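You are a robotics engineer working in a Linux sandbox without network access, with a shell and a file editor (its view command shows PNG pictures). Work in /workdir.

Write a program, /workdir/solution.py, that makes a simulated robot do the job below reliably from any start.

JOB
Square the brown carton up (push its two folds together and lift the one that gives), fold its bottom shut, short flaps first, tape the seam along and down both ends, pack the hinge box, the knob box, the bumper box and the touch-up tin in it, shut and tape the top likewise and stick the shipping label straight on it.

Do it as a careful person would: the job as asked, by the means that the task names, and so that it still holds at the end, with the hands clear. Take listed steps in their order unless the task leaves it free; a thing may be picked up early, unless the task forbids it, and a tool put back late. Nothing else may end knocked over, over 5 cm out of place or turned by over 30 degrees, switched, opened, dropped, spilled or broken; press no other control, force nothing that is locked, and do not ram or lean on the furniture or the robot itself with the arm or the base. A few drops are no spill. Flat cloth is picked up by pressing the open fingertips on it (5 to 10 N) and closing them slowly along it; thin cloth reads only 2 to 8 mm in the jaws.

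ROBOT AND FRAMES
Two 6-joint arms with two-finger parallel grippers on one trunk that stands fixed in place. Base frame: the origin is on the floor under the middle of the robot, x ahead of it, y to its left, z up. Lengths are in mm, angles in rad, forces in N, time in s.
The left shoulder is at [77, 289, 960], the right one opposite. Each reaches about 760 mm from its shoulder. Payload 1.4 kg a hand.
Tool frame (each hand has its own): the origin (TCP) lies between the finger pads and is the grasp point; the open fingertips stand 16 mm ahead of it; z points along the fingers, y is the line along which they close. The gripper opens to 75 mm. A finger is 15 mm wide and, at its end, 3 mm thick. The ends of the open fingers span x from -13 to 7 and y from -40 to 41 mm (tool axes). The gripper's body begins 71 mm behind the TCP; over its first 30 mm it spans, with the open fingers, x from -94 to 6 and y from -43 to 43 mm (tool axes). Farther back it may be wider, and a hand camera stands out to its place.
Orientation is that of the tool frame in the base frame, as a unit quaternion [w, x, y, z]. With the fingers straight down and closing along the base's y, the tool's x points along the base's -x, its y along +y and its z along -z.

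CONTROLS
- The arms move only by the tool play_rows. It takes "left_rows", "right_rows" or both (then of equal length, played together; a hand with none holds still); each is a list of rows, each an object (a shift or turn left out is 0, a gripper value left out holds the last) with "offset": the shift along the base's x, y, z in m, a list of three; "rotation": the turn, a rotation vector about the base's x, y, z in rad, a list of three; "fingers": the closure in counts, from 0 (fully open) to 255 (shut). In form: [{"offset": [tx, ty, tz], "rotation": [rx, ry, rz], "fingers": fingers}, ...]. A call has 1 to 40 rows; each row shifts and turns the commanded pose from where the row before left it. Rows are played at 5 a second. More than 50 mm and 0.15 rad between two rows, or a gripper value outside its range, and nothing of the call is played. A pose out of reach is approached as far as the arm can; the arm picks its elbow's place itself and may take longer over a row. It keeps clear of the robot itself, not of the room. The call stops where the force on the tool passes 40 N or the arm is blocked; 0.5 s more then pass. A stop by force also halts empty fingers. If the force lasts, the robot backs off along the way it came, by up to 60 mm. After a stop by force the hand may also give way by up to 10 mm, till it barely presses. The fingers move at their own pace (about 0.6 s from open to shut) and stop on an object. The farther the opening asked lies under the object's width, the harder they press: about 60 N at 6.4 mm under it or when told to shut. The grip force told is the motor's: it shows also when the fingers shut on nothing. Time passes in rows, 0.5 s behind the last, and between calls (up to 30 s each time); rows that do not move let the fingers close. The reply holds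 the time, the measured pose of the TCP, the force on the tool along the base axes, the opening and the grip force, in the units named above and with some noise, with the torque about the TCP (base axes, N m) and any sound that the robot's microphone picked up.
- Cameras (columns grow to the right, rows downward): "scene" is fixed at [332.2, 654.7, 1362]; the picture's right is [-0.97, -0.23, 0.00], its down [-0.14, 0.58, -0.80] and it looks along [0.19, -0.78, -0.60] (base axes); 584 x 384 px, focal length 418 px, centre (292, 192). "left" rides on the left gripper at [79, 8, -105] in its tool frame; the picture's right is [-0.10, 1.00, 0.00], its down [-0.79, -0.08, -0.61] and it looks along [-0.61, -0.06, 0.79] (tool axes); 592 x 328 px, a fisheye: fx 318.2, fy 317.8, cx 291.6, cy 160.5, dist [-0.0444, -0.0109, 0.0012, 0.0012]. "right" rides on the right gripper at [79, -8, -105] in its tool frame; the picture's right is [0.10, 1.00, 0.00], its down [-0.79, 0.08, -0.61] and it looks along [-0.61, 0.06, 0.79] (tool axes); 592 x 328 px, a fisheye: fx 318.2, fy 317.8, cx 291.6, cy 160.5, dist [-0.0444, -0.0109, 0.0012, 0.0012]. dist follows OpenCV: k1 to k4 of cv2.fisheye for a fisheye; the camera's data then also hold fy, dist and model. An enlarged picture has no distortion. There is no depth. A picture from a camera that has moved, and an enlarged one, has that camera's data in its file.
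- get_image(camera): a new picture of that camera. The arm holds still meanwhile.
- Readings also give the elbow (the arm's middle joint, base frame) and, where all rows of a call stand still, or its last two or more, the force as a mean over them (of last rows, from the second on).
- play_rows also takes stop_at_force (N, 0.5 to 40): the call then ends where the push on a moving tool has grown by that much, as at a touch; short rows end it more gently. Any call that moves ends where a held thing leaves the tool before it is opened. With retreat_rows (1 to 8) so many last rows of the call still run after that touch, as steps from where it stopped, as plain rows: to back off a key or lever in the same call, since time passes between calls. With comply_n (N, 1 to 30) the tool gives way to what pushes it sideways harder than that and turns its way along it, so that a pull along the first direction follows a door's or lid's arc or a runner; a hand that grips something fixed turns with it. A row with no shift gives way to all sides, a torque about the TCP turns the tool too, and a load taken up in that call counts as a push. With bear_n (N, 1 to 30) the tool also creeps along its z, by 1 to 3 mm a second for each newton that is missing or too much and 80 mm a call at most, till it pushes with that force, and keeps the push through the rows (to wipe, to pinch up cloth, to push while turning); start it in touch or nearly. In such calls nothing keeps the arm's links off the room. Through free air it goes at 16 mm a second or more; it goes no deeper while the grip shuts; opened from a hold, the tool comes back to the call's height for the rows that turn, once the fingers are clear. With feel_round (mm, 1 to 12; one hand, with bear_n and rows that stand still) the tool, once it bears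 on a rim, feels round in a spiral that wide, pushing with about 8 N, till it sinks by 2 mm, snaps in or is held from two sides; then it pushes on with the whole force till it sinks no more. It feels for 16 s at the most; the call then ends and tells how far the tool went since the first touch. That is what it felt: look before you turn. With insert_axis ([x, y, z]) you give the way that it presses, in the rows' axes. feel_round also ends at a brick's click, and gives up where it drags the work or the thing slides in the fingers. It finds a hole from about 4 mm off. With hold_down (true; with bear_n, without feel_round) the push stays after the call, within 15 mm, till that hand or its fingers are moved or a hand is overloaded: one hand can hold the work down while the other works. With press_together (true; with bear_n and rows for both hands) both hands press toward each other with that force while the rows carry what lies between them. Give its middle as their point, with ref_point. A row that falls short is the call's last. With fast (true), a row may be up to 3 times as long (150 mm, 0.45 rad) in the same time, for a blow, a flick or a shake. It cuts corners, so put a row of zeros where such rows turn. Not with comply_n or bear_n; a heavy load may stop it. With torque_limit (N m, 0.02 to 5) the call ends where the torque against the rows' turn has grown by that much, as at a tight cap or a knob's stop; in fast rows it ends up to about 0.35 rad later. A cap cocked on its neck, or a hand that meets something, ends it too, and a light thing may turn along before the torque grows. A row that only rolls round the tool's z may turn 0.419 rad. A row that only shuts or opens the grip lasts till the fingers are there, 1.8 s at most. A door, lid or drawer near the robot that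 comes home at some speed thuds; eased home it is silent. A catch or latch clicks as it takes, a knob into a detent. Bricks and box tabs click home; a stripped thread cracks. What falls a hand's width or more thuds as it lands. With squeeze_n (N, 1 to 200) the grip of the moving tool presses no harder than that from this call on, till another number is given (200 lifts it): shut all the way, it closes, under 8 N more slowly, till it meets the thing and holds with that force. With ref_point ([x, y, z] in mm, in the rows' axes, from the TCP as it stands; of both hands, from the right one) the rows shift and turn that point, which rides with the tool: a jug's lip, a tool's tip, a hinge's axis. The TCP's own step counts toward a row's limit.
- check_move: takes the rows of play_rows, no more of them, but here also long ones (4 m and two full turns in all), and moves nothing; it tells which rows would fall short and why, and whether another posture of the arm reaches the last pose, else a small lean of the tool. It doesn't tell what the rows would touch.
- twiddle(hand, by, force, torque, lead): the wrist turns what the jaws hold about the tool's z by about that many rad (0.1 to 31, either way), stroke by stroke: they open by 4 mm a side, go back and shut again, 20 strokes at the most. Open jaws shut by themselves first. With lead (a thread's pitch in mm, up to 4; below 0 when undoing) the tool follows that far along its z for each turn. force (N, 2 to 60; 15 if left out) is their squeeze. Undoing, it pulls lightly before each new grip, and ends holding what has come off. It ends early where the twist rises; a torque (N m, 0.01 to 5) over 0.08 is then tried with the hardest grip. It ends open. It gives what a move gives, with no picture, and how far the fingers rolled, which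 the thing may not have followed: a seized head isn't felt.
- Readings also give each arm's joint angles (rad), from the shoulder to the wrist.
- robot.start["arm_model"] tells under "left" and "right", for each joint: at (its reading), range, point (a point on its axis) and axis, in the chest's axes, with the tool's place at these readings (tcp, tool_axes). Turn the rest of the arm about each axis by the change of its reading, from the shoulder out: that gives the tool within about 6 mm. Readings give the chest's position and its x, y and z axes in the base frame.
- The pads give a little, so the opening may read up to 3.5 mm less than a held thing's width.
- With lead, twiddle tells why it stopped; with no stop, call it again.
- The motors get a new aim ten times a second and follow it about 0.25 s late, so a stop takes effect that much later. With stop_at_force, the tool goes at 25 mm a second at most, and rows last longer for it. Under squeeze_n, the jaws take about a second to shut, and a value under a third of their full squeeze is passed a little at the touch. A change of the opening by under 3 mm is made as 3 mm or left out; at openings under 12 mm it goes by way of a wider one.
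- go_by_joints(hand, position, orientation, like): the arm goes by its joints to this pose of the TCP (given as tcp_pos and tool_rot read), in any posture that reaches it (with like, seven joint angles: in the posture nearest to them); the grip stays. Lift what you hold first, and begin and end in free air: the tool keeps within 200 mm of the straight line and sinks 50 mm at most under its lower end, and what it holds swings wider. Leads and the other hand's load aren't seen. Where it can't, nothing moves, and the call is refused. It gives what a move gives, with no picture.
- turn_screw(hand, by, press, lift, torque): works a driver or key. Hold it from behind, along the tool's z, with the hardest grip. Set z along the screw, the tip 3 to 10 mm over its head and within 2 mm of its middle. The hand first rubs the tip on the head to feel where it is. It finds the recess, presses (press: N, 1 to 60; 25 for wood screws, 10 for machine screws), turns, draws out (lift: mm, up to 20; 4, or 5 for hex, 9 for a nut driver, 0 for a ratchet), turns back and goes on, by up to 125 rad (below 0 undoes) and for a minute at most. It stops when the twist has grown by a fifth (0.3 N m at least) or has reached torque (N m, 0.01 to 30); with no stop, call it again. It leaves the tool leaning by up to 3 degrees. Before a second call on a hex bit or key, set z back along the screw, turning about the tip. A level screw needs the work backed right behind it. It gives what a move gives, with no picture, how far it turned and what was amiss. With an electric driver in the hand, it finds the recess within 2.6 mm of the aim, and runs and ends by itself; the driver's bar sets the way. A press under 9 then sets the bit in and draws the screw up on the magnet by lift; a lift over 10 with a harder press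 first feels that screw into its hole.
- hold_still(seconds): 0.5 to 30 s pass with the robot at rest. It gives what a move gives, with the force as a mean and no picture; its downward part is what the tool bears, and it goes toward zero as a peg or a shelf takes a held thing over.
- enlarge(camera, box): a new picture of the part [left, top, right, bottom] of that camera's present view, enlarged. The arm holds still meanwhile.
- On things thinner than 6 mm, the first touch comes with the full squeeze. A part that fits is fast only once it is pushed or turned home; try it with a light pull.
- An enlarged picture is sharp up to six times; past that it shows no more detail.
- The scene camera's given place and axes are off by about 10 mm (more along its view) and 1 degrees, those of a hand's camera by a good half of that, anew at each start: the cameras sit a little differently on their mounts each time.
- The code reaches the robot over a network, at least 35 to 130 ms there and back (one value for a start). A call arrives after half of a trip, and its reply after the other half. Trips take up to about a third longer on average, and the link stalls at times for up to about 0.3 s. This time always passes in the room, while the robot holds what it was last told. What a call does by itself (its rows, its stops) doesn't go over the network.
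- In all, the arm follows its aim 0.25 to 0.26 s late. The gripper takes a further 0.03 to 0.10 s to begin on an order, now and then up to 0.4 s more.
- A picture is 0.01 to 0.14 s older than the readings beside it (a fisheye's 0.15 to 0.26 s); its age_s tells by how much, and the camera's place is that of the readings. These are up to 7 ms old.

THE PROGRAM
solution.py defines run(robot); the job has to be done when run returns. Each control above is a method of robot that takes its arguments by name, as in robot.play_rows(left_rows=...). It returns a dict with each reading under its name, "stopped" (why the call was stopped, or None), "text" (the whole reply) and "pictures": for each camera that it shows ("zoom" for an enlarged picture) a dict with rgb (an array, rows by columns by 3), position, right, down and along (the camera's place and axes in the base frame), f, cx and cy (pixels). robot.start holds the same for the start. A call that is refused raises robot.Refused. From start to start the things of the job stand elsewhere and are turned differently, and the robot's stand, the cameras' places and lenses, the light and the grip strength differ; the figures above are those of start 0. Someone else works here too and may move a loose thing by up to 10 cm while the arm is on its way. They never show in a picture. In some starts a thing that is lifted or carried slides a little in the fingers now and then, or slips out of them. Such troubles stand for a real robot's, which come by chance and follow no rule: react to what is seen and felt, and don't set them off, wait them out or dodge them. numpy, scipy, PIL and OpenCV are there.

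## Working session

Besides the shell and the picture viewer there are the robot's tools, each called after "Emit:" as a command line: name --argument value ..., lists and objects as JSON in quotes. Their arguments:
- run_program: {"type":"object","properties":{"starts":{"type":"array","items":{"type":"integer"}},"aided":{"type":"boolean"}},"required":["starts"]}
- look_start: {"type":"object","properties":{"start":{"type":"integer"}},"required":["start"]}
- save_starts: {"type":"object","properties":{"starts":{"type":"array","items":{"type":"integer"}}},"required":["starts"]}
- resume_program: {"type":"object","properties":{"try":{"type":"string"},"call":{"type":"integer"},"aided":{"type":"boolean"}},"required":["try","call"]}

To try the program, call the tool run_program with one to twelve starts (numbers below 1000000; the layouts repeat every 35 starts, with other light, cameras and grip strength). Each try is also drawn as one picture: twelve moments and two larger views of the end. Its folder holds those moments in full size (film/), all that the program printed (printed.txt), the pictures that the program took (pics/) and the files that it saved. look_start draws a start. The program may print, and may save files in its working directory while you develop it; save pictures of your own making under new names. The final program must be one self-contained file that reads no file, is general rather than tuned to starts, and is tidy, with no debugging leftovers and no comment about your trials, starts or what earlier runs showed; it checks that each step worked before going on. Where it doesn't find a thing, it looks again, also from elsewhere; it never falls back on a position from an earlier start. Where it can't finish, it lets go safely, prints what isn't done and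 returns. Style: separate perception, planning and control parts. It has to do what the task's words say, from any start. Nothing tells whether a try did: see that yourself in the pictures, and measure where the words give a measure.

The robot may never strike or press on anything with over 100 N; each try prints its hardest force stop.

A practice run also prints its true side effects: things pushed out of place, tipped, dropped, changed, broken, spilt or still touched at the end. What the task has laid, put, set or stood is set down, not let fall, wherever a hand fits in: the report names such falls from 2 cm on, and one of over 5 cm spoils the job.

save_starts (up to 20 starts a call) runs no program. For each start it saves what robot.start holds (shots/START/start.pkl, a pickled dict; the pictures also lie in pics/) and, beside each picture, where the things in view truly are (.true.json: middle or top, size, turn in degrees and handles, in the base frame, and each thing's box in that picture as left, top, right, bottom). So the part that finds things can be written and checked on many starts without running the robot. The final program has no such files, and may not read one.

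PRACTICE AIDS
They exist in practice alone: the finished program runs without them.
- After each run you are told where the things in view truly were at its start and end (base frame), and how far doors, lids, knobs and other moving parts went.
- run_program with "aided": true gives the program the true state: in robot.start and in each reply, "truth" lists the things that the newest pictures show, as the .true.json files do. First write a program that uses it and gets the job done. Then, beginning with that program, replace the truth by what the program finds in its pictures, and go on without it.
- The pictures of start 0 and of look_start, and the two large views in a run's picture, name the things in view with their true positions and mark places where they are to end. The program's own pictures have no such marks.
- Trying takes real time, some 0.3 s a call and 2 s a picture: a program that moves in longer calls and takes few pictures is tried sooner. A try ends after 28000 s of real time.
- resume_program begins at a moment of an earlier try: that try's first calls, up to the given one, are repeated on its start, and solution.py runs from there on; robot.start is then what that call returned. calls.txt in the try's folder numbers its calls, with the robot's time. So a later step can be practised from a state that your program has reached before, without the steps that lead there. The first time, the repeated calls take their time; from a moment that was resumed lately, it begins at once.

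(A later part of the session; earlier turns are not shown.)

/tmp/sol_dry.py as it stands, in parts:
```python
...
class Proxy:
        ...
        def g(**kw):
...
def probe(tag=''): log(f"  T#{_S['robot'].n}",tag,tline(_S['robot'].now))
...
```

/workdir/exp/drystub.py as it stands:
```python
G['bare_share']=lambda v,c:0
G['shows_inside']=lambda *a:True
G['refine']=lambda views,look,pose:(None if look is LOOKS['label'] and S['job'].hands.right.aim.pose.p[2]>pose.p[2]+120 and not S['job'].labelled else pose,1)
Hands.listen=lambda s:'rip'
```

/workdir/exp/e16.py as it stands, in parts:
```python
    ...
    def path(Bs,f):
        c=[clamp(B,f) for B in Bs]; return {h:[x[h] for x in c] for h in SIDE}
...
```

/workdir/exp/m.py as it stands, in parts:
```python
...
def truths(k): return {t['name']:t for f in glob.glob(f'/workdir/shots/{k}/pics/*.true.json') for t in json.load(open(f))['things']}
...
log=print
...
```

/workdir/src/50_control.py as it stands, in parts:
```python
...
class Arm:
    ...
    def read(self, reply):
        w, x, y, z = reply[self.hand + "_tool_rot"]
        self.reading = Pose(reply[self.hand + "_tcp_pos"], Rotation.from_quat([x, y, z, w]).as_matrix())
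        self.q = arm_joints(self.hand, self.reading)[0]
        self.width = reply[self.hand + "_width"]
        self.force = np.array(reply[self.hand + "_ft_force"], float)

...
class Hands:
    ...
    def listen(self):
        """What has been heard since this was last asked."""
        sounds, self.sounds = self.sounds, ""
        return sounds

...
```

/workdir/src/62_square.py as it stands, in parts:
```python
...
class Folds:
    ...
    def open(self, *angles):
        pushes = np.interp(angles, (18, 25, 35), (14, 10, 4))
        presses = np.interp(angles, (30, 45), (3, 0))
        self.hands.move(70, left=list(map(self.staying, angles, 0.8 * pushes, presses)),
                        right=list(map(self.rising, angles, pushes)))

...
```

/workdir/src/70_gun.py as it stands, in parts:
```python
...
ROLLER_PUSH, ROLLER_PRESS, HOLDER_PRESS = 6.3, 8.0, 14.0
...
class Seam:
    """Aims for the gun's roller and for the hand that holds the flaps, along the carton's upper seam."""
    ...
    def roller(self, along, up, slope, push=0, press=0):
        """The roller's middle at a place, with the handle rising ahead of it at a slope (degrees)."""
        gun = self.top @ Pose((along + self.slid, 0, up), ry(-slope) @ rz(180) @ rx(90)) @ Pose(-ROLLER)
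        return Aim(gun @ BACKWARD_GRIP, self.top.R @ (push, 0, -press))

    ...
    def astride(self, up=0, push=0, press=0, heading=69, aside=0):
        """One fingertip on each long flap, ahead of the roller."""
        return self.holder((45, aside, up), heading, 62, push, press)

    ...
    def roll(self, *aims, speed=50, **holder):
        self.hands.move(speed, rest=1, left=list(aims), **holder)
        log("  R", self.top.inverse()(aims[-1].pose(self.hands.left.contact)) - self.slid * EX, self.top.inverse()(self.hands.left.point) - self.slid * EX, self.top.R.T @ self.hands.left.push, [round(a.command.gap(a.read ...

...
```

```bash
cd /workdir && cat src/60_job.py src/45_plangoods.py; cat exp/dev.py mk release
```

```text
# ----------------------------------------------------------------------------
# The job
# ----------------------------------------------------------------------------

SURVEY = {"left": [(0.6, 0.34, 1.73, 1.25, 1.26, 0.25), (-0.47, 0.4, 2.34, 0.97, 0.55, 1.07),
                   (0.35, -0.03, 1.05, 1.14, 1.19, 1.76), (0.6, -0.22, 2.32, 0.59, 2.11, -0.25),
                   (0.47, 0.46, 1.67, 1.36, 2.2, -1.28), (0.33, 0.17, 2.08, 0.23, 1.17, -1.85),
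                   (-0.16, 0.32, 1.7, 1.14, 1.34, -1.42), (-0.36, 0.01, 1.32, 1.27, 1.83, -1.03)],
          "right": [(-0.16, -0.13, 2.57, 0.03, 0.38, 1.82), (0.46, 1.12, 0.93, 1.39, 0.45, 1.79),
                    (-0.35, 0.34, 2.4, 1.16, 0.47, 0.67), (0.78, 0.45, 1.67, 1.12, 1.83, 0.46),
                    (0.58, -0.11, 1.57, 0.72, 2.22, -0.9), (0.8, 0.5, 1.77, 0.78, 2.04, -1.66),
                    (0.12, 0.32, 1.92, 0.57, 0.86, -1.27), (-0.32, 0.71, 1.41, 1.21, 0.6, -1.81)]}
OVERVIEW = {"left": [(400, 450, (-10, 0, 380)), (640, 150, (-220, 50, 380))],
            "right": [(570, -170, (-150, -30, 370)), (600, -400, (-110, 20, 370)), (370, -450, (-10, 20, 380))]}
REST = {"left": (-1.0, -0.25, 1.75, 1.3, 1.4, -0.3), "right": (-0.1, -0.25, 1.75, 1.3, 1.5, -0.1)}


class Job:
    """What the steps share: the hands, and where the things are."""

    def __init__(self, robot):
        self.robot, self.hands = robot, Hands(robot)
        self.fixed = [(Pose((600, 0, TABLE)), (900, 1500, 170)), (Pose((760, 250, 900), ry(20)), (150, 700, 500))]
        self.things, self.borrowed, self.packed, self.possible = {}, {}, [], []
        self.carton = self.edge = self.left_edge = self.places = self.reserved = self.gun_home = None
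        self.labelled = False

    def surroundings(self, without=None):
        """The boxes of all that stands on the table, but for the carton."""
        return self.fixed + [box for name, pose in self.things.items() if name != without for box in bulk(name, pose)]

    def boxes(self, carton=None):
        carton = carton or self.carton
        return self.surroundings() + (carton.panels if carton else [])

    def travel(self, hand, goal):
        self.hands.travel(hand, goal, self.boxes())

    def tuned(self, paths, cartons, size):
        return tuned(self.hands, paths, lambda numbers: list(map(self.boxes, cartons(numbers))), size)

    def leaned(self, paths, cartons):
        return leaned(self.hands, paths, [self.boxes(carton) for carton in cartons])

    def take_posture(self, hand, q):
        self.hands[hand].opening = 75
        self.travel(hand, self.hands[hand].build.seat @ arm_chain(hand, q)[0])

    def resting(self, hand):
        arm = self.hands[hand]
        return np.abs(arm.build.joints(arm.aim.pose)[0] - REST[hand]).max() < 0.08

    def rest(self, *hands):
        for hand in hands:
            if self.hands[hand].lost or not self.resting(hand):
                self.take_posture(hand, REST[hand])

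    def look(self, hand):
        """A picture from where a hand is."""
        self.hands.wait(0.5)
        arm, view = self.hands[hand], View(self.robot.get_image(camera=hand)["pictures"][hand], hand)
        view.posture, view.width = (arm.q, arm.torques), arm.width
        view.blockers = np.vstack([self.hands[OTHER[hand]].spheres + (0, 0, 0, 12),
                                   *(placed(arm.pose, spheres) for spheres in arm.held)])
        view.ride(arm.build, 6 if self.carton else 22)
        return view

    def look_at(self, hand, target, offset):
        """A hand's picture of a target, taken from about an offset away."""
        arm = self.hands[hand]
        contact, opening = arm.contact, arm.opening
        arm.prepare((0, 0, 150), 75)
        self.travel(hand, vantage(arm, target, vec(*offset), self.hands[OTHER[hand]].spheres, self.boxes()))
        arm.prepare(contact, opening)
        return self.look(hand)

    def close_in(self, **goals):
        """Take hands to poses by the carton, and make sure from there that it is still in its place."""
        for hand, goal in goals.items():
            self.travel(hand, goal)
        shares = [bare_share(self.look(hand), self.carton) for hand in goals]
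        log("   BARE", np.round(shares, 3).tolist())
        if max(shares) > 0.12:
            raise Failure("the carton has been moved")


def survey(job):
    """Look at the table from many postures, to learn how the arms are built and where the things are."""
    views = []
    job.rest("right")
    for hand in SIDE:
        for q in SURVEY[hand]:
            job.take_posture(hand, q)
            views.append(job.look(hand))
        views += [job.look_at(hand, vec(x, y, TABLE), offset) for x, y, offset in OVERVIEW[hand]]
        job.rest(hand)
        views.append(job.look(hand))
    place = guess_flat_carton(views)
    if place is None:
        raise Failure("no flat carton is to be seen")
    place, errors, misfit = calibrate(views, place)
    log("CAL", place, misfit)
    if misfit > 2:
        raise Failure("the pictures of the carton do not agree")
    for hand in SIDE:
        job.hands[hand].rebuild(errors[hand])
    for view in views:
        view.ride(job.hands[view.camera].build, 6)
    job.carton = lying_carton(*place)
    map_table(job, views)


def map_table(job, views):
    """Note where the things and the table's edges are, and choose the places to work at."""
    for name in BULK:
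        pose = locate(views, LOOKS[name])[0]
        hand = "left" if name == "tape gun" else "right"
        for x, y in itertools.product((420, 680), (400, 150)) if pose is None else ():
            views.append(job.look_at(hand, vec(x, SIDE[hand] * y, TABLE), (200 - x / 2, 0, 340)))
        pose = pose or locate(views, LOOKS[name])[0] or locate(views[-4:], LOOKS[name])[0]
        if pose is None:
            raise Failure(f"the {name} is not to be seen")
        job.things[name] = pose
    steps = light_steps(views) * clear_of(job.carton.panels)
    job.edge, job.left_edge = find_table(steps)
    foot = find_leaflet(steps, job.edge)
    job.fixed = [(foot @ Pose(R=ry(LEAFLET_LEAN)) @ Pose(np.multiply(LEAFLET, (0.5, 0, 0.5))), LEAFLET)]
    job.fixed += find_clutter(views, job.edge, job.boxes())
    job.places, job.reserved = work_places(job.edge, job.things["tape gun"].p, foot.p)


def search(job, hand, name):
    """Find a thing again round where it was, from above and if need be from the sides."""
    last, look, views = job.things[name], LOOKS[name], []
    for shift in ((0, 0, 0), (0, 90, 0), (0, -90, 0), (-90, 0, 0)):
        views.append(job.look_at(hand, last.p + shift, (200 - last.p[0] / 2, 0, 310)))
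        pose, share = max(refine(views, look, last), locate(views, look, within(last, 60 + 70 * len(views))),
                          key=lambda found: found[1] if found[0] else 0)
        if pose and share > 0.8 - 0.08 * len(views):
            job.things[name] = standing(*pose.p[:2], last.yaw + wrap(pose.yaw - last.yaw, look.period), pose.p[2])
            return job.things[name]
    raise Failure(f"the {name} is not to be found")


def approach(job, hand, name, tool):
    """Take a hand to a pose by a thing, and give the thing's exact pose as it is seen from there."""
    def unmoved(seen):
        return max(np.divide(seen.gap(planned), (15, 0.25))) < 1

    planned = job.things[name]
    job.travel(hand, planned @ tool)
    pose, share = refine([job.look(hand)], LOOKS[name], planned)
    log("   APP", name, pose and (pose.p - planned.p, round(pose.yaw - planned.yaw, 1)), round(share, 2))
    if pose is None or not unmoved(pose):
        pose = search(job, hand, name)
        if not unmoved(pose):
            raise Failure(f"the {name} has been moved")
        job.travel(hand, pose @ tool)
    job.things[name] = pose
    return pose


def find_carton(job):
    """Look at the carton from both sides; tells whether it is as expected, rather than in another possible state."""
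    views = []
    for offset in ((-70, 260, 330), (-170, 130, 370)):
        views += [job.look_at(hand, job.carton.pose.p, np.multiply(offset, (1, side, 1))) for hand, side in SIDE.items()]
        cartons, shares = zip(*[fit_carton(views, carton) for carton in (job.carton, *job.possible)])
        best = np.argmax(shares) if max(shares) > shares[0] + 0.06 else 0
        if shares[best] > 0.72 - 0.06 * len(views):
            job.carton, job.possible = cartons[best], []
            return best == 0
    raise Failure("the carton does not look as it should")


# ----------------------------------------------------------------------------
# Planning: grips and places for the goods
# ----------------------------------------------------------------------------

BITE = 16.0
FINGER_ROOM, PAD = (14, 36, 0), vec(5, 0, TIP)
SHOULDER = vec(60, -300, 0)


def reach_of(pose):
    """Distance (mm) and heading (degrees) of a place from the right shoulder."""
    x, y, _ = pose.p - SHOULDER
    return np.hypot(x, y), np.degrees(np.arctan2(y, x))


class GoodsPlanner:
    """Finds how the right hand can move one of the goods among the other things."""

    def __init__(self, job, name):
        self.job, self.arm = job, copy.copy(job.hands.right)
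        self.pose, self.size = job.things[name], GOODS[name]
        self.round = self.size[0] == self.size[1]
        self.opening = min(75, self.size[1] + 20)
        self.others = job.surroundings(name)
        self.now = self.others + job.carton.panels
        self.later = self.others + Carton(standing(*job.places["pack"], PACK_YAW, ON_BOTTOM)).panels
        self.left = job.hands.left.spheres

    def fits(self, tool, obstacles, opening):
        self.arm.prepare((0, 0, 40), opening)
        return all(ease(self.arm, tool.shifted(shift), self.left, obstacles) > 0.4
                   for shift in (0, 30 * EZ, -50 * tool.R[:, 2]))

    def grips(self, pose, obstacles, leans=((0, 0),)):
        """The tool's poses in the good's frame that fit at a place, for some pitches and rolls."""
        for (pitch, roll), turned in itertools.product(leans, range(0, 360, 30 if self.round else 180)):
            grip = at_tip(EZ * (self.size[2] / 2 - BITE), rz(turned) @ rx(roll) @ ry(pitch) @ DOWN)
            if self.fits(pose @ grip, obstacles, self.opening):
                yield grip, at_tip(grip((0, 0, TIP)), rz(turned) @ ry(pitch) @ DOWN)

    def gap(self, pose, boxes, spare=(0, 0, 0)):
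        return box_gaps(placed(pose, box_spheres(np.add(self.size, spare))), boxes).min()

    def ready(self, pose):
        """Whether the good is out of the way there, and can be taken from straight above when it is packed."""
        return self.gap(pose, self.job.reserved) > 0 and any(self.grips(pose, self.later))

    def spots(self):
        """Free places on the table, the most out of the way first."""
        places = itertools.product(np.arange(self.job.edge + 42, 600, 16), np.arange(-620, -120, 16))
        kept = self.job.reserved + [(pose, np.add(size, FINGER_ROOM)) for pose, size in self.others if size[0] < 100]
        for x, y in sorted(places, key=lambda place: place[1] + 0.6 * place[0]):
            middle = np.array([(x, y, self.pose.p[2], 28)])
            if box_gaps(middle, self.now + self.job.reserved)[0] > 0:
                for yaw in range(0, 360, 30):
                    spot = standing(x, y, yaw, self.pose.p[2])
                    if self.gap(spot, kept) > 4 and self.gap(spot, self.now, FINGER_ROOM) > 4:
                        yield spot

    def relocation(self):
        """A grip, the way in which it comes to hold the good, and a place where the good is ready; or None."""
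        leans = sorted(itertools.product(range(-48, 49, 12), (0, -9, 9)), key=lambda lean: abs(lean[0]) + 3 * abs(lean[1]))
        grips = list(itertools.islice(self.grips(self.pose, self.now, leans), 2))
        for spot in self.spots() if grips else ():
            for grip, hold in grips:
                if self.fits(spot @ hold, self.now, self.opening) and self.ready(spot):
                    return grip, hold, spot
        return None

    def inset(self, point):
        """How far within the good's outline a point of its own frame lies, seen from above."""
        return (np.divide(self.size[:2], 2) - (np.hypot(*point[:2]) if self.round else np.abs(point[:2]))).min()

    def touches(self):
        """Openings and poses of the tool, in the good's frame, with which the fingertips can press on its top."""
        heading = reach_of(self.pose)[1] - self.pose.yaw
        corner = -np.sign(rz(heading)[:2, 0]) * (np.divide(self.size[:2], 2) - 10)
        points = sorted((corner * shares for shares in itertools.product((0, 0.35, 0.7, 1), repeat=2)), key=np.linalg.norm)
        styles = [(32, 0, points[0])] + [(0, roll, point) for point in points[1:] for roll in (60, -60, 90, -90, 30, -30)]
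        for (opening, roll, point), lean, swing in itertools.product(styles, (20, 35, 44), (0, -20, 20)):
            touch = Pose((*point, self.size[2] / 2), rz(heading + swing) @ ry(-lean) @ rz(roll) @ DOWN) @ Pose(-PAD)
            if self.inset(point) > 9 and self.fits(self.pose @ touch, self.now, opening):
                yield opening, touch

    def awkwardness(self, pose):
        """How hard the good is to get at in a place, in mm of reach."""
        distance, heading = reach_of(pose)
        askew = 0 if self.round else abs(wrap(pose.yaw - heading, 180))
        return max(distance + askew, 480) + 60 * (not any(self.grips(pose, self.now))) + 20 * (not self.ready(pose))

    def drag(self):
        """An opening, the tool's pose on the good's top and a place that is better to reach; or None."""
        least, touches = min(5, self.gap(self.pose, self.now) - 2), list(self.touches())
        goals = [Pose(self.pose.p + rz(heading)[:, 0] * length, rz(twist) @ self.pose.R) for length, twist, heading
                 in itertools.product((35, 60, 90, 130), (0, -25, 25, -50, 50), range(90, 300, 15))]
        goals = [goal for goal in goals
                 if all(self.gap(self.pose.blend(goal, share), self.now) > least for share in (1, 0.8, 0.6, 0.4, 0.2))]
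        for goal in sorted(goals, key=self.awkwardness):
            if self.awkwardness(goal) > self.awkwardness(self.pose) - 15:
                break
            tilt = 0.5 * self.size[2] * unit(self.pose.inverse()(goal.p))
            for opening, touch in touches:
                steady = self.inset(0.8 * touch(PAD) + tilt) > 2 and (opening or self.pose.gap(goal)[1] < 0.1)
                if steady and self.fits(goal @ touch, self.now, opening):
                    return opening, touch, goal
        return None


def next_move(job, names):
    """The name of a good that is not yet ready, with its relocation or else its drag; None if there is no such move."""
    planners = {name: GoodsPlanner(job, name) for name in sorted(names, key=lambda name: reach_of(job.things[name]))}
    waiting = {name: planner for name, planner in planners.items() if not planner.ready(planner.pose)}
    for method, (name, planner) in itertools.product((GoodsPlanner.relocation, GoodsPlanner.drag), waiting.items()):
        plan = method(planner)
        if plan:
            return name, method, plan
    return None




# ---- development harness
import pickle, time, json, os, traceback
np.set_printoptions(linewidth=250,suppress=True,precision=1)
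DRY=False; CAP=[1100]
STEPS=sum(STAGES.values(),[])
class Proxy:
    def __init__(s,robot,n0=0): s._r=robot; s.n=s.n0=n0; s.start=robot.start; s.Refused=robot.Refused; s.last=robot.start; s.T={}; s._t(robot.start)
    def _t(s,r):
        s.now={t['name'].replace('brown carton ',''):t for t in r.get('truth',[])}; s.T.update(s.now)
    def __getattr__(s,k):
        f=getattr(s._r,k)
        def g(**kw):
            assert s.n-s.n0<CAP[0],'too many calls'
            r=f(**kw); s.n+=1; s._t(r)
            if 'time_s' in r: s.last=r
            if r['stopped']: log('  STOP',s.n,r['stopped'],[(a.command.p,r.get(h+'_tcp_pos')) for h,a in _S['job'].hands.arms.items()])
            for l in r['text'].split('\n'):
                if l and k=='play_rows' and not l.startswith(('time_s','left_','right_','chest','left joints','right joints','stops so','stopped')): log('  TEXT',s.n,l)
            if k!='play_rows' and r.get('pictures'): s.pic=r['pictures']
            return r
        return g
_lf=[]; _S={}
def log(*a):
    if not _lf: _lf.append(open('log.txt','w'))
    print(' '.join(map(str,a)).replace('np.float64','').replace('array',''),file=_lf[0],flush=True)
def abbr(n): return ''.join(w[0] for w in n.split()).upper()
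def tline(T):
    c=T.get('brown carton')
    return ' '.join(f"{abbr(n)}={t['now']:.0f}" for n,t in sorted(T.items(),key=lambda x:x[0].split()[::-1]) if 'now' in t)+(f" C={c['centre']} yaw {c['yaw']} tilt {c['tilt']}" if c else '')
def probe(tag=''): log(f"  T#{_S['robot'].n}",tag,tline(_S['robot'].now))
TL=probe
class _P(pickle.Pickler):
    def persistent_id(s,o): return 'robot' if type(o) is Proxy else None
class _U(pickle.Unpickler):
    def persistent_load(s,i): return _S['robot']
    def find_class(s,m,n): return globals()[n] if n in globals() and not m.startswith(('numpy','scipy')) else super().find_class(m,n)
def save(tag=None):
    r=_S['robot']
    if not DRY:
        with open(f'st/{r.n}.pkl','wb') as f: _P(f).dump((_S['job'],r.T))
    if tag: log(f"== {tag} at call {r.n} t{r.last['time_s']} cpu {time.process_time():.0f} real {time.time()-_S['t0']:.0f}")
_play=Hands.play
def play(self,aims,options):
    ok=_play(self,aims,options); r=self.robot
    for h in aims:
        a=self[h]; log(f"#{r.n} t{r.last['time_s']} {h[0]} aim",a.aim.pose(a.contact),'err',a.pose(a.contact)-a.aim.pose(a.contact),np.degrees(turn_vector(a.pose.R@a.aim.pose.R.T)),'P',a.push,'w',a.width,'g',round(a.command.gap(a.reading)[0]))
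    save(); return ok
Hands.play=play
_look=Job.look
def look(self,*a,**k):
    if DRY: return None
    v=_look(self,*a,**k); r=self.robot; p=dict(r.pic[v.camera]); p['rgb']=cv2.imencode('.png',p['rgb'])[1]
    pickle.dump((p,v.camera,v.pose.p,v.pose.R,v.posture,cv2.imencode('.png',v.hidden)[1],r.now),open(f'st/v{r.n:04d}.pkl','wb')); v.n=r.n; save(); return v
Job.look=look
def snap(cam='scene',tag=''):
    robot=_S['robot']; r=robot.get_image(camera=cam)
    cv2.imwrite(f'st/{robot.n:04d}_{cam}_{tag}.jpg',r['pictures'][cam]['rgb'][...,::-1]); return robot.now
def setup(robot):
    import sys,types
    if __name__ not in sys.modules or not hasattr(sys.modules[__name__],'Arm'):
        m=sys.modules.setdefault(__name__,types.ModuleType(__name__)); m.__dict__.update({k:v for k,v in globals().items() if isinstance(v,type)})
    os.makedirs('st',exist_ok=True); _S['t0']=time.time()
    robot=_S['robot']=Proxy(robot,RESUME[1] if RESUME else 0); job=Job(robot); job.step=0
    if RESUME:
        n=RESUME[1]
        while not os.path.exists(f'/workdir/runs/{RESUME[0]}/st/{n}.pkl'): n-=1; assert n>0
        old,T=_U(open(f'/workdir/runs/{RESUME[0]}/st/{n}.pkl','rb')).load(); robot.T={**T,**robot.T}
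        for o,w in [(old,job),(old.hands,job.hands)]+[(old.hands[h],job.hands[h]) for h in SIDE]:
            for k,v in w.__dict__.items(): o.__dict__.setdefault(k,v)
        job=old
    _S['job']=job
    return robot,job
def steps(job,until=99):
    while job.step<min(until,len(STEPS)):
        step,*a=STEPS[job.step]
        if not attempt(job,step,*a): log('GAVE UP'); let_go(job); return
        job.step+=1; probe(); save(f'{job.step} {step.__name__} {a or ""}')
def run(robot):
    robot,job=setup(robot)
    try: main(robot,job,job.hands)
    except Exception: log('ERROR',traceback.format_exc()[-900:]); DRY and print(traceback.format_exc()[-700:])
#!/bin/bash
# mk expfile [try call]: build a development solution.py
cd /workdir
{ cat src/[0-8]*.py; if [ -n "$2" ]; then echo "RESUME=('$2',$3)"; else echo "RESUME=None"; fi; cat exp/dev.py exp/$1.py; } > solution.py
python3 -m py_compile solution.py && { [ -n "$NODRY" ] || ./dry.py 2>&1 | tail -22; }
#!/usr/bin/env python3
"""Build the final, self-contained solution.py from src."""
import glob,re,py_compile
s=''.join(open(f).read() for f in sorted(glob.glob('/workdir/src/[0-8]*.py')))
s=re.sub(r'(?m)^ +(log|probe)\(.*\n','',s).rstrip()+'\n'
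open('/workdir/solution.py','w').write(s); py_compile.compile('/workdir/solution.py',doraise=True)
print(len(s.splitlines()),'lines; longest',max(map(len,s.splitlines())))
```

```bash
cd /workdir && W=170 ./lg 070_start55 322 345 . | head -90
```

```text
#322 t630.3 r aim [457.5 63.4 929.2] err [3.9 -0.5 0.5] [0.6 -0.3 -0.4] P [-0.2 -0. -12.2] w 75.0 g 81
 HOLD [48.2 -2.2 0.5]
#323 t637.5 l aim [271.5 -31.1 889.2] err [-6.6 11.6 -14.3] [2.8 0.9 0.4] P [1.5 -2.7 -1.2] w 21.8 g 39
#324 t638.9 l aim [290.2 -21.6 886.2] err [-6.8 11.1 -15.2] [2.4 1.3 0.3] P [0.7 -1.5 -0.1] w 21.8 g 38
 R [-142.7 0. -43.] [-143.7 12.9 -58.2] [-0.1 -1.7 -0.1] [38, 80]
#326 t641.4 l aim [290.2 -21.6 886.2] err [-1.9 2.4 -4.6] [0.6 0.3 0.2] P [0.8 -0.1 -1.1] w 21.8 g 38
#327 t642.9 l aim [290.2 -21.6 886.2] err [-1.7 0.7 -2.1] [0.2 0.2 -0.1] P [5.6 -6.9 -8.3] w 21.8 g 38
#328 t644.2 l aim [290.2 -21.6 886.2] err [-0.4 -0.5 0.5] [-0.1 0.1 -0.] P [5.7 -6.8 -8.2] w 21.8 g 37
#329 t646.2 l aim [296.4 -18.4 886.2] err [2. -0.1 3.6] [-0. -0.7 -0.9] P [8.2 -0.8 -4.6] w 21.8 g 52
#329 t646.2 r aim [457.5 63.4 929.2] err [5.4 -1.9 -0.6] [0.6 -1.8 0.6] P [-3.3 -1.8 -11.8] w 75.0 g 89
 R [-135.7 0. -43.] [-134. -1. -39.4] [7. -4.4 -4.6] [52, 89]
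#330 t647.6 l aim [297.6 -17.8 886.2] err [15.2 4.8 7.2] [0.3 -2.8 0.2] P [6.6 1.7 -2.6] w 21.8 g 52
#330 t647.6 r aim [457.5 63.4 929.2] err [2.3 -1.9 0.] [0.8 -1.1 1.1] P [-4. -2.1 -12.2] w 75.0 g 93
 R [-134.4 0. -43.] [-118.7 -2.6 -35.8] [6.7 -1.5 -2.6] [52, 93]
#331 t649.0 l aim [298.7 -17.3 886.2] err [20.2 5.4 9.7] [0.4 -3.7 0.6] P [5.8 4. -0.9] w 21.8 g 56
#331 t649.0 r aim [457.5 63.4 929.2] err [-3.3 -1.3 0.7] [1.2 0.1 1.9] P [-4.5 -2.5 -12.6] w 75.0 g 95
 R [-133.1 0. -43.] [-112.6 -4.4 -33.3] [7. 0.9 -0.9] [56, 95]
#332 t650.6 l aim [298.7 -17.3 896.9] err [20.4 6.3 7.7] [0.6 -3.5 0.7] P [9.3 -4.5 -6.9] w 21.8 g 46
 R [-133.1 0. -32.4] [-112.1 -3.6 -24.6] [6.2 -8.2 -6.9] [46, 95]
#333 t652.0 l aim [298.7 -17.3 903.2] err [20.8 6.6 7.5] [0.6 -3.6 0.7] P [9. -4.2 -6.6] w 21.8 g 46
 R [-133.1 0. -26.] [-111.6 -3.6 -18.6] [6.1 -7.9 -6.6] [46, 95]
#334 t653.4 l aim [298.7 -17.3 906.7] err [20.8 6.8 6.1] [0.7 -3.5 0.8] P [8.6 -3.8 -6.1] w 21.8 g 47
 R [-133.1 0. -22.5] [-111.5 -3.3 -16.5] [6. -7.2 -6.1] [47, 95]
#335 t654.8 l aim [298.7 -17.3 910.2] err [20.2 7.2 6.6] [0.8 -3.4 0.8] P [9.1 -4.4 -6.6] w 21.8 g 47
 R [-133.1 0. -19.] [-111.8 -2.8 -12.4] [6.1 -8. -6.6] [47, 95]
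FAIL the tape has not taken on the carton's end 3 ['tape_seam', 'start_tape']
#336 t657.3 l aim [319. -10.1 976.8] err [2.9 -0.6 1.5] [-0.1 -0.5 -0.3] P [2.8 -4.2 -3.8] w 21.8 g 37
#337 t660.4 r aim [453.1 62.7 990.3] err [3.1 -0.7 3.3] [1. -0.8 0.5] P [-0.2 0.6 -1.] w 75.0 g 23
#338 t664.6 r aim [289.7 -313.5 1040.3] err [-0.3 -3.2 -1.1] [0.2 0.1 -0.4] P [0. 0.3 -0.4] w 75.0 g 10
#339 t671.5 l aim [384.2 512.8 871.] err [-6.2 -1.3 -3.3] [0.1 1.8 -0.2] P [1. -0.3 -0.3] w 21.8 g 19
#340 t673.5 l aim [384.2 512.8 786.] err [11. -4.7 13.2] [-3.1 -4.1 0.2] P [-0.1 1.9 -7.7] w 21.8 g 19
#342 t675.5 l aim [384.2 512.8 786.] err [9.9 -6.4 4.5] [-3. -4. 0.4] P [-1.1 1.6 -6.4] w 21.8 g 17
#343 t676.5 l aim [384.2 512.8 786.] err [10.7 -6.5 4.6] [-2.8 -3.4 0.2] P [-1.1 2.3 -7.6] w 21.8 g 13
#344 t677.4 l aim [384.2 512.8 786.] err [9.7 -6.6 2.3] [-2.7 -3.2 0.6] P [-1.8 1.8 -6.4] w 21.8 g 25
#345 t679.0 l aim [384.2 512.8 766.] err [11.8 -3.5 10.8] [-1.8 -3.5 -0.6] P [0.5 1.7 -15.1] w 21.8 g 39
 STOP 346 stopped in row 2 (left hand): the force on the tool passed its limit at 40 N (the readings are from after the stop); the commanded pose is now the measured one 
FAIL an arm was held up on its way 7 ['let_go', 'lay_gun', 'grip', 'play']
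```

```bash
cd /workdir && cat /tmp/dryall.txt; cat exp/rr.py; for r in runs/070_start*; do echo $r; awk '/HOLD/{f=1;c=0} f&&/^  R |TEXT/{print; c++; if(c>7){f=0; print "--"}}' $r/log.txt | sed 's/  */ /g' | cut -c1-110 | grep -v "142.7" | head -24; done 2>&1 | awk '{ if ($1=="R") {sub(/^ R \[[^]]*\] /,"");} printf "%s%s", $0, ($0 ~ /^runs|^--/ ? "\n" : " | ")}' | sed 's/\[[0-9]*, [0-9]*\]//g; s/TEXT [0-9]* heard://g' | cut -c1-420
```

```text
import sys,re
for run in sys.argv[1:]:
    out=''
    for l in open(f'/workdir/runs/{run}/log.txt'):
        if 'HOLD' in l: out+=f'\n{run[-7:]} H'+l.split()[-1].strip(']')
        if 'heard' in l: out+=' '+''.join({'rip':'*','snap':'SNAP'}.get(w.strip(','),w) for w in l.split()[3:])
        if l.startswith('  R '):
            a,b,p=[[float(x) for x in g.split()] for g in re.findall(r'\[([^\],]*)\]',l)]
            out+=f' {b[0]:.0f},{b[1]:.0f},{b[2]:.0f}'+(f'p{p[0]:.0f}' if abs(p[0])>3.4 else '')
        if l.startswith('FAIL') and 'tape' in l: out+=' '+l[:50]
    print(out.replace('* ','*'),end='')
runs/070_start38
  rip | [-134.4 -0.6 -43. ] [ 5.9 0.6 -0.9]  |   rip | [-130.4 -6.1 -20.3] [ 7.6 -8.5 -8. ]  |   rip | [-130.6 -5.3 -17.9] [ 7.4 -8. -7.5]  | [-130.2 -4.4 -15.7] [ 7.3 -7.8 -7.3]  | --
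runs/070_start39
  rip | [-133.5 -5.3 -37.3] [ 6. 0.5 -0.6]  | [-133.2 -7.3 -20.1] [ 7. -9.4 -9.5]  | [-133.1 -5.4 -17.6] [ 7.1 -9.8 -9.7]  | [-132.4 -5.5 -14.6] [ 6.9 -9.2 -9.2]  | [-134.1 -4.8 -14.9] [ 1.1 -4.6 -4.9]  | [-134.7 -3. 18.5] [ 0.9 -9. -8.6]  | --
  rip | [-134.7 3.9 -47.9] [4.3 7.9 8.2]  |   rip | [-133.9 -3.1 -20.6] [ 6.3 -9.5 -10.3]  |   rip | [-134.2 -3.5 -17.9] [ 6.1 -7.5 -8.2]  | [-133.8 -3.3 -13. ] [ 6.3 -9.6 -10.2]  | --
runs/070_start49
  rip | [-133.2 0.5 -44.7] [ 5.2 -0.2 -0.8]  |   rip | [-131.1 -5.5 -21.4] [ 7. -8.2 -7.6]  | [-124.3 -4. -16.4] [ 6.8 -8.4 -7.7]  | [-124.1 -3.4 -13.9] [ 6.7 -8.2 -7.5]  | [-133.8 -1.7 -16.6] [ 0.4 -0.6 -1.9]  | --
  rip | [-132.9 1.6 -45.1] [ 3.5 11. 9.4]  |   rip | [-131.9 -5.7 -19.9] [ 7.8 -6.2 -7.1]  | [-132.3 -3.6 -18.8] [ 7.8 -6.2 -7. ]  | [-132.5 -2.3 -14.1] [ 8.6 -9.9 -9.9]  | [-135.4 -3.5 -14.2] [0.2 4.4 2.4]  | --
runs/070_start52
  rip | [-134.8 -1.4 -43. ] [ 6.3 0.4 -1.2]  |   rip | [-129.9 -6.1 -20.1] [ 7.4 -9.7 -9.1]  | [-129.6 -4.7 -19.8] [ 7.2 -8.6 -8.1]  | [-129. -3.9 -19.8] [ 7. -6.7 -6.7]  | [-129.2 -3.2 -12.9] [ 7.3 -9. -8.3]  | --
  rip | [-132.5 -0.2 -41.2] [6. 1.6 0.3]  |   rip | [-132.7 -5.7 -22. ] [ 7.8 -11.9 -11.5]  |   rip | [-132.7 -4.1 -16.8] [ 8.2 -15. -13.9]  | [-132.7 -3.9 -16.6] [ 7.7 -11.1 -10.6]  | --
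runs/070_start55
[-134. -1. -39.4] [ 7. -4.4 -4.6]  | [-118.7 -2.6 -35.8] [ 6.7 -1.5 -2.6]  | [-112.6 -4.4 -33.3] [ 7. 0.9 -0.9]  | [-112.1 -3.6 -24.6] [ 6.2 -8.2 -6.9]  | [-111.6 -3.6 -18.6] [ 6.1 -7.9 -6.6]  | [-111.5 -3.3 -16.5] [ 6. -7.2 -6.1]  | [-111.8 -2.8 -12.4] [ 6.1 -8. -6.6]  | --
  rip | [-132.3 5.9 -51.9] [5.3 3. 3. ]  |   rip | [-130.1 -5.1 -16.2] [ 7.6 -9. -7.8]  | [-129.9 -3.6 -15.7] [ 7.5 -8.5 -7.3]  | [-130.2 -1.1 -13.8] [ 7.6 -9.4 -7.8]  | [-134.9 -3.6 -9.1] [ 1.5 -3.7 -3.9]  | --
  rip | [-130.4 1.8 -44. ] [5.8 1.8 0. ]  |   rip | [-130.1 -1.5 -25.4] [ 7.7 -9.2 -8.8]  | [-129.9 0.1 -20.3] [ 7.8 -10. -9.2]  |   rip | [-130.4 0.6 -18.3] [ 7.5 -8.4 -7.9]  | --
runs/070_start57
  rip | [-133.8 2.7 -47.5] [5.4 1.7 1.7]  |   rip | [-132.9 -4. -20.6] [ 7.4 -9.4 -8.5]  |   rip | [-132.4 -1.3 -18.6] [ 7.5 -9.9 -8.7]  | [-132.2 -0.3 -15.9] [ 7.5 -10. -8.8]  | --
runs/070_start61
  rip | [-134.6 1. -44. ] [ 6.9 -5.4 -6.1]  |   rip | [-133.9 0.8 -29.9] [ 7.3 -9.1 -8. ]  | [-133.5 2.5 -22.3] [ 7.3 -9.5 -8.1]  |   rip | [-133.4 2. -16.5] [ 7.3 -9.3 -8. ]  | --
runs/070_start63
  rip | [-133.9 1.8 -43.5] [ 6.6 -0.9 -2.4]  |   rip | [-131.1 -2.6 -19.8] [ 8.4 -10.5 -11.2]  | [-130.9 -2.3 -18.8] [ 8.1 -9.1 -10. ]  | [-131. -0.8 -17.1] [ 8. -8.9 -9.7]  | [-130.7 0.2 -15.2] [ 7.9 -8.5 -9.4]  | --
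[-136.2 -0.2 -43.4] [5.4 1. 0.8]  | [-123.7 0.3 -40.9] [ 5.9 0.4 -0.1]  | [-105.5 0.3 -36. ] [5.5 1.1 0.3]  | [-104.1 -2.4 -18.1] [ 5.6 -8.4 -8.7]  | [-104.9 -1.8 -15.9] [ 5.5 -8.2 -8.5]  | [-104.9 -2.7 -13.8] [ 5.2 -7. -7.4]  |   rip | [-132.8 -2.6 -36.3] [ 5.4 0.4 -1.2]  |   rip | [-132.6 -2.2 -27.2] [ 6.8 -7.2 -7.8]  | [-132.4 0. -19.3] [ 7. -8.5 -8.9]  | [-132.2 0.5 -16.3] [ 6.9 -8.3 -8.6]  |   rip | --
runs/070_start64
runs/070_start67
[-132.6 -4. -36.5] [4.8 1.9 0.9]  | [-124.7 -3.7 -37.2] [5.1 3.8 2.5]  | [-113.6 -3.4 -35.3] [5.1 4.6 3. ]  | [-113.2 -4.9 -18.1] [ 5.3 -7.2 -7.1]  | [-113.1 -4.9 -18. ] [ 4.8 -5.2 -5.5]  | [-113.1 -3.8 -10.8] [ 5.4 -7.8 -7.5]  |   rip | [-133.9 -6. -35.7] [ 5.9 0.3 -0.5]  | [-133.6 -8.4 -24.1] [ 7. -5.4 -6. ]  |   rip | [-133.4 -8.1 -16.5] [ 7.2 -6.3 -6.7]  | [-133.2 -7.3 -12.9] [ 7.3 -7. -7.1]  | [-134. -6.8 -12.2]
  rip | [-133.5 0.2 -42.9] [5.5 3.3 2.2]  |   rip | [-133.1 -9.3 -18.7] [ 8.1 -9. -9.8]  |   rip | [-133.2 -8.4 -14.8] [ 8.4 -11.2 -11.6]  | [-134.4 -7.6 -16.4] [ 1.3 -2.3 -3.1]  | --
```

```bash
cd /workdir && cat exp/tr.py; cat > exp/st.py <<'E'
import sys,re,pickle,glob
sys.path.insert(0,'/workdir/exp')
from m import *
for run in sys.argv[1:]:
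    L=open(f'/workdir/runs/{run}/log.txt').read().split('\n')
    for i,l in enumerate(L):
        if l.startswith('  R [-135.7') and '-43.' in l.split(']')[0]:
            n=int(L[i-1].split()[0][1:]); rip=any('rip' in x for x in L[i-4:i])
            T=truths(run,n)
            c=T.get('brown carton'); g=T.get('tape gun')
            print(run,n,'RIP' if rip else '---',' '.join(f"{''.join(w[0] for w in k.split()).upper()}={t['now']:.0f}" for k,t in sorted(T.items(),key=lambda x:x[0].split()[::-1]) if 'now' in t),c['centre'],c['yaw'],c['tilt'],g['centre'],g['yaw'],g['tilt'])
E
grep -n "def truths" -A8 exp/m.py; python3 exp/st.py $(ls runs | grep -E "^0(68|70)") 2>&1 | cut -c1-200
```

```text
exec(open('/workdir/exp/m.py').read())
import os
run,a,b=sys.argv[1],int(sys.argv[2]),int(sys.argv[3]); names=sys.argv[4:] or ['brown carton']
for n in range(a,b+1):
    if not os.path.exists(f'/workdir/runs/{run}/st/{n}.pkl'): continue
    job,T=loadjob(run,n)
    if names==['?']: print({k:{x:y for x,y in t.items() if x not in('name','box')} for k,t in T.items()}); break
    print(n,' | '.join(f"{T[k].get('centre',T[k].get('top'))} y{T[k].get('yaw')} t{T[k].get('tilt')}" for k in names),' '.join(f"{''.join(w[0] for w in k.split())}={t['now']:.0f}" for k,t in sorted(T.items(),key=lambda x:x[0].split()[::-1]) if 'now' in t) if 'brown carton' in names else '')
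5:def truths(k): return {t['name']:t for f in glob.glob(f'/workdir/shots/{k}/pics/*.true.json') for t in json.load(open(f))['things']}
6-def flat_truth(T):
7-    t=T.get('brown carton inside') 
8-    if t: return np.r_[vec(*t['top'][:2])+45*vec(-sind(t['yaw']),cosd(t['yaw'])),t['yaw']]
9-    t=T['brown carton left wall']; yaw=np.degrees(np.arctan2(-t['axis'][1],-t['axis'][0]))-90
10-    return np.r_[vec(*t['centre'][:2])+35*vec(cosd(yaw),sind(yaw)),yaw]
11-def loadview(f):
12-    p,cam,P,R,post,hid,T=pickle.load(open(f,'rb')); p['rgb']=cv2.imdecode(p['rgb'],1); v=View(p,cam); v.pose=Pose(P,R); v.posture=post; v.hidden=cv2.imdecode(hid,0); v.T=T; v.n=int(f[-8:-4]); return v
13-def loadviews(run,a=0,b=9999): return [loadview(f) for f in sorted(glob.glob(f'/workdir/runs/{run}/st/v*.pkl')) if a<=int(f[-8:-4])<=b and 'dist' in pickle.load(open(f,'rb'))[0]]
Traceback (most recent call last):
  File "/workdir/exp/st.py", line 9, in <module>
    T=truths(run,n)
TypeError: truths() takes 1 positional argument but 2 were given
```

```bash
cd /workdir && sed -i "s/^sys.path.insert.*//; s/^from m import \*/exec(open('\/workdir\/exp\/m.py').read())/; s/T=truths(run,n)/T=loadjob(run,n)[1]/" exp/st.py && python3 exp/st.py $(ls runs | grep -E "^0(68|70)") 2>&1 | cut -c1-200; cat /tmp/dryall.txt
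```

```text
Traceback (most recent call last):
  File "/workdir/exp/st.py", line 11, in <module>
    print(run,n,'RIP' if rip else '---',' '.join(f"{''.join(w[0] for w in k.split()).upper()}={t['now']:.0f}" for k,t in sorted(T.items(),key=lambda x:x[0].split()[::-1]) if 'now' in t),c['centre'],c[
                                                                                                                                                                                                        
TypeError: 'NoneType' object is not subscriptable
```

```bash
cd /workdir && sed -i "s/,c\['centre'\].*/,*[(t.get('centre'),t.get('yaw'),t.get('tilt')) for t in (c,g) if t])/" exp/st.py && python3 exp/st.py $(ls runs | grep -E "^0(68|70)") 2>&1 | cut -c1-200; cat /tmp/dryall.txt; ps aux | grep dry.py | head -3
```

```text
068_start10 382 --- BBF=91 FBF=91 LBF=98 RBF=96 BTF=1 FTF=0 LTF=0 RTF=0 BW=90 LW=90 RW=90 ([377.0, 123.0, 876.0], -156.0, 90)
068_start10 467 RIP BBF=91 FBF=91 LBF=98 RBF=96 BTF=1 FTF=1 LTF=0 RTF=0 BW=90 LW=90 RW=90 ([373.0, 121.0, 876.0], -152.0, 90)
068_start10 829 RIP BBF=90 FBF=90 LBF=90 RBF=90 BTF=91 FTF=91 LTF=98 RTF=98 BW=90 LW=90 RW=90 ([445.0, -37.0, 792.0], -155.0, 90)
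068_start12 328 RIP BBF=90 FBF=90 LBF=100 RBF=95 BTF=0 FTF=0 LTF=0 RTF=-0 BW=88 LW=92 RW=92 ([365.0, 128.0, 876.0], -155.0, 90)
068_start12 732 RIP BBF=90 FBF=90 LBF=90 RBF=90 BTF=90 FTF=90 LTF=98 RTF=99 BW=88 LW=92 RW=92 ([434.0, -32.0, 792.0], -155.0, 90)
068_start12 782 RIP BBF=90 FBF=90 LBF=90 RBF=90 BTF=90 FTF=90 LTF=98 RTF=99 BW=88 LW=92 RW=92 ([434.0, -32.0, 792.0], -155.0, 90)
068_start12 838 RIP BBF=90 FBF=90 LBF=90 RBF=90 BTF=90 FTF=90 LTF=98 RTF=99 BW=88 LW=92 RW=92 ([434.0, -32.0, 792.0], -155.0, 90)
068_start17 323 RIP BBF=90 FBF=90 LBF=94 RBF=96 BTF=1 FTF=1 LTF=1 RTF=0 BW=92 LW=88 RW=88 ([381.0, 123.0, 876.0], -154.0, 90)
068_start17 375 RIP BBF=90 FBF=90 LBF=94 RBF=96 BTF=1 FTF=1 LTF=1 RTF=0 BW=92 LW=88 RW=88 ([381.0, 122.0, 876.0], -154.0, 90)
068_start17 445 RIP BBF=90 FBF=90 LBF=94 RBF=96 BTF=1 FTF=1 LTF=1 RTF=0 BW=92 LW=88 RW=88 ([382.0, 122.0, 876.0], -155.0, 90)
068_start17 1628 RIP BBF=90 FBF=90 LBF=90 RBF=90 BTF=90 FTF=90 LTF=101 RTF=99 BW=92 LW=88 RW=88 ([450.0, -35.0, 792.0], -155.0, 90)
068_start17 1682 RIP BBF=90 FBF=90 LBF=90 RBF=90 BTF=90 FTF=90 LTF=101 RTF=99 BW=92 LW=88 RW=88 ([450.0, -35.0, 792.0], -155.0, 90)
068_start17 1732 RIP BBF=90 FBF=90 LBF=90 RBF=90 BTF=90 FTF=90 LTF=101 RTF=99 BW=92 LW=88 RW=88 ([450.0, -35.0, 792.0], -155.0, 90)
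068_start17 1786 RIP BBF=90 FBF=90 LBF=90 RBF=90 BTF=90 FTF=90 LTF=101 RTF=99 BW=92 LW=88 RW=88 ([450.0, -35.0, 792.0], -155.0, 90)
068_start22 335 RIP BBF=90 FBF=90 LBF=97 RBF=94 BTF=0 FTF=-0 LTF=1 RTF=0 BW=92 LW=88 RW=88 ([377.0, 122.0, 876.0], -153.0, 90)
068_start5 367 RIP BBF=91 FBF=91 LBF=98 RBF=98 BTF=1 FTF=0 LTF=0 RTF=0 BW=91 LW=89 RW=89 ([382.0, 122.0, 876.0], -155.0, 90)
068_start8 266 RIP BBF=90 FBF=90 LBF=98 RBF=95 BTF=1 FTF=0 LTF=1 RTF=-0 BW=92 LW=88 RW=88 ([383.0, 120.0, 876.0], -156.0, 90)
068_start8 636 RIP BBF=90 FBF=90 LBF=90 RBF=90 BTF=90 FTF=90 LTF=99 RTF=97 BW=92 LW=88 RW=88 ([448.0, -42.0, 792.0], -159.0, 90)
068_start8 689 RIP BBF=90 FBF=90 LBF=90 RBF=90 BTF=90 FTF=90 LTF=99 RTF=96 BW=92 LW=88 RW=88 ([448.0, -42.0, 792.0], -159.0, 90)
070_start38 299 RIP BBF=90 FBF=90 LBF=99 RBF=96 BTF=1 FTF=0 LTF=0 RTF=-0 BW=92 LW=88 RW=88 ([384.0, 131.0, 876.0], -156.0, 90)
070_start39 376 RIP BBF=90 FBF=90 LBF=98 RBF=94 BTF=1 FTF=1 LTF=1 RTF=0 BW=88 LW=92 RW=92 ([375.0, 128.0, 876.0], -155.0, 90)
070_start39 772 RIP BBF=90 FBF=90 LBF=90 RBF=90 BTF=90 FTF=90 LTF=100 RTF=98 BW=88 LW=92 RW=92 ([442.0, -33.0, 792.0], -157.0, 90)
070_start49 377 RIP BBF=90 FBF=90 LBF=96 RBF=99 BTF=1 FTF=1 LTF=1 RTF=-0 BW=92 LW=88 RW=88 ([392.0, 131.0, 876.0], -156.0, 90)
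070_start49 759 RIP BBF=90 FBF=90 LBF=90 RBF=90 BTF=90 FTF=90 LTF=97 RTF=91 BW=92 LW=88 RW=88 ([458.0, -30.0, 792.0], -158.0, 90)
070_start52 345 RIP BBF=90 FBF=90 LBF=98 RBF=96 BTF=1 FTF=1 LTF=0 RTF=0 BW=92 LW=88 RW=88 ([385.0, 127.0, 876.0], -156.0, 90)
070_start52 729 RIP BBF=90 FBF=90 LBF=90 RBF=90 BTF=90 FTF=90 LTF=97 RTF=98 BW=92 LW=88 RW=88 ([453.0, -32.0, 792.0], -155.0, 90)
070_start55 329 --- BBF=90 FBF=54 LBF=99 RBF=96 BTF=-0 FTF=2 LTF=0 RTF=0 BW=92 LW=88 RW=88 ([382.0, 125.0, 876.0], -154.0, 90)
070_start55 425 RIP BBF=90 FBF=90 LBF=98 RBF=96 BTF=1 FTF=1 LTF=0 RTF=0 BW=92 LW=88 RW=88 ([384.0, 125.0, 876.0], -157.0, 90)
070_start55 866 RIP BBF=90 FBF=90 LBF=90 RBF=90 BTF=90 FTF=90 LTF=97 RTF=95 BW=92 LW=88 RW=88 ([452.0, -33.0, 792.0], -154.0, 90)
070_start57 387 RIP BBF=90 FBF=90 LBF=98 RBF=93 BTF=1 FTF=0 LTF=1 RTF=0 BW=92 LW=88 RW=88 ([378.0, 126.0, 876.0], -155.0, 90)
070_start61 297 RIP BBF=90 FBF=90 LBF=96 RBF=98 BTF=1 FTF=-0 LTF=-0 RTF=-0 BW=88 LW=92 RW=92 ([353.0, 119.0, 876.0], -156.0, 90)
070_start63 379 RIP BBF=90 FBF=90 LBF=96 RBF=94 BTF=1 FTF=0 LTF=0 RTF=0 BW=92 LW=88 RW=88 ([402.0, 128.0, 876.0], -155.0, 90)
070_start63 450 --- BBF=90 FBF=90 LBF=96 RBF=94 BTF=1 FTF=0 LTF=0 RTF=0 BW=92 LW=88 RW=88 ([403.0, 127.0, 876.0], -154.0, 90)
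070_start63 517 RIP BBF=90 FBF=90 LBF=96 RBF=94 BTF=1 FTF=1 LTF=0 RTF=0 BW=92 LW=88 RW=88 ([405.0, 130.0, 876.0], -156.0, 90)
070_start67 333 --- BBF=91 FBF=91 LBF=98 RBF=96 BTF=1 FTF=0 LTF=0 RTF=-0 BW=90 LW=90 RW=90 ([372.0, 123.0, 876.0], -155.0, 90)
070_start67 404 RIP BBF=91 FBF=91 LBF=98 RBF=96 BTF=1 FTF=0 LTF=0 RTF=-0 BW=90 LW=90 RW=90 ([370.0, 122.0, 876.0], -155.0, 90)
070_start67 853 RIP BBF=90 FBF=90 LBF=90 RBF=90 BTF=91 FTF=91 LTF=97 RTF=96 BW=90 LW=90 RW=90 ([445.0, -34.0, 792.0], -157.0, 90)
agent    14415  0.0  0.0   3528  2400 ?        S    11:27   0:00 xargs -n1 -P2 nice sh -c ./dry.py $0 2>&1 | tail -3 | grep -E "done|Failure|Error" | tr "\n" " " | sed "s/$/\n/"
agent    14416  0.0  0.1   5260  4236 ?        SN   11:27   0:00 sh -c ./dry.py $0 2>&1 | tail -3 | grep -E "done|Failure|Error" | tr "\n" " " | sed "s/$/\n/" 28
agent    14417  0.0  0.1   5260  4216 ?        SN   11:27   0:00 sh -c ./dry.py $0 2>&1 | tail -3 | grep -E "done|Failure|Error" | tr "\n" " " | sed "s/$/\n/" 29
```

```bash
cd /workdir && cat > exp/e40.py <<'E'
def zoom(job,cam,tag,box=None):
    r=job.robot.get_image(camera=cam) if box is None else job.robot.enlarge(camera=cam,box=box)
    p=r['pictures']; p=p.get('zoom') or p[cam]
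    cv2.imwrite(f'st/{job.robot.n:04d}_{cam}_{tag}.jpg',p['rgb'][...,::-1]); return p
def main(robot,job,H):
    seam=Seam(job); wall,roller=-seam.WALL,seam.roller
    p=zoom(job,'scene','a'); d=H.left.point-np.array(p['position'])
    u=p['cx']+p['f']*d@p['right']/(d@p['along']); v=p['cy']+p['f']*d@p['down']/(d@p['along'])
    box=[int(u-70),int(max(0,v-70)),int(u+70),int(max(0,v-70))+105]
    zoom(job,'scene','z',box); log({k:v for k,v in robot.now.items() if 'tape' in k}); probe()
    def heard(tag):
        s=H.listen(); log('TRY',tag,s); return 'rip' in s
    H.listen()
    for sl in (95,101,108):
        seam.roll(roller(wall,-43,sl,push=ROLLER_PUSH),speed=30)
        if heard(f'slope {sl}'): break
    zoom(job,'scene','y',box)
    seam.roll(roller(wall,-43,sl,push=0),roller(wall-30,-43,sl),right=seam.astride(press=HOLDER_PRESS)); heard('away')
    zoom(job,'scene','x',box)
E
NODRY=1 ./mk e40 070_start55 329
```

```text
(no output)
```

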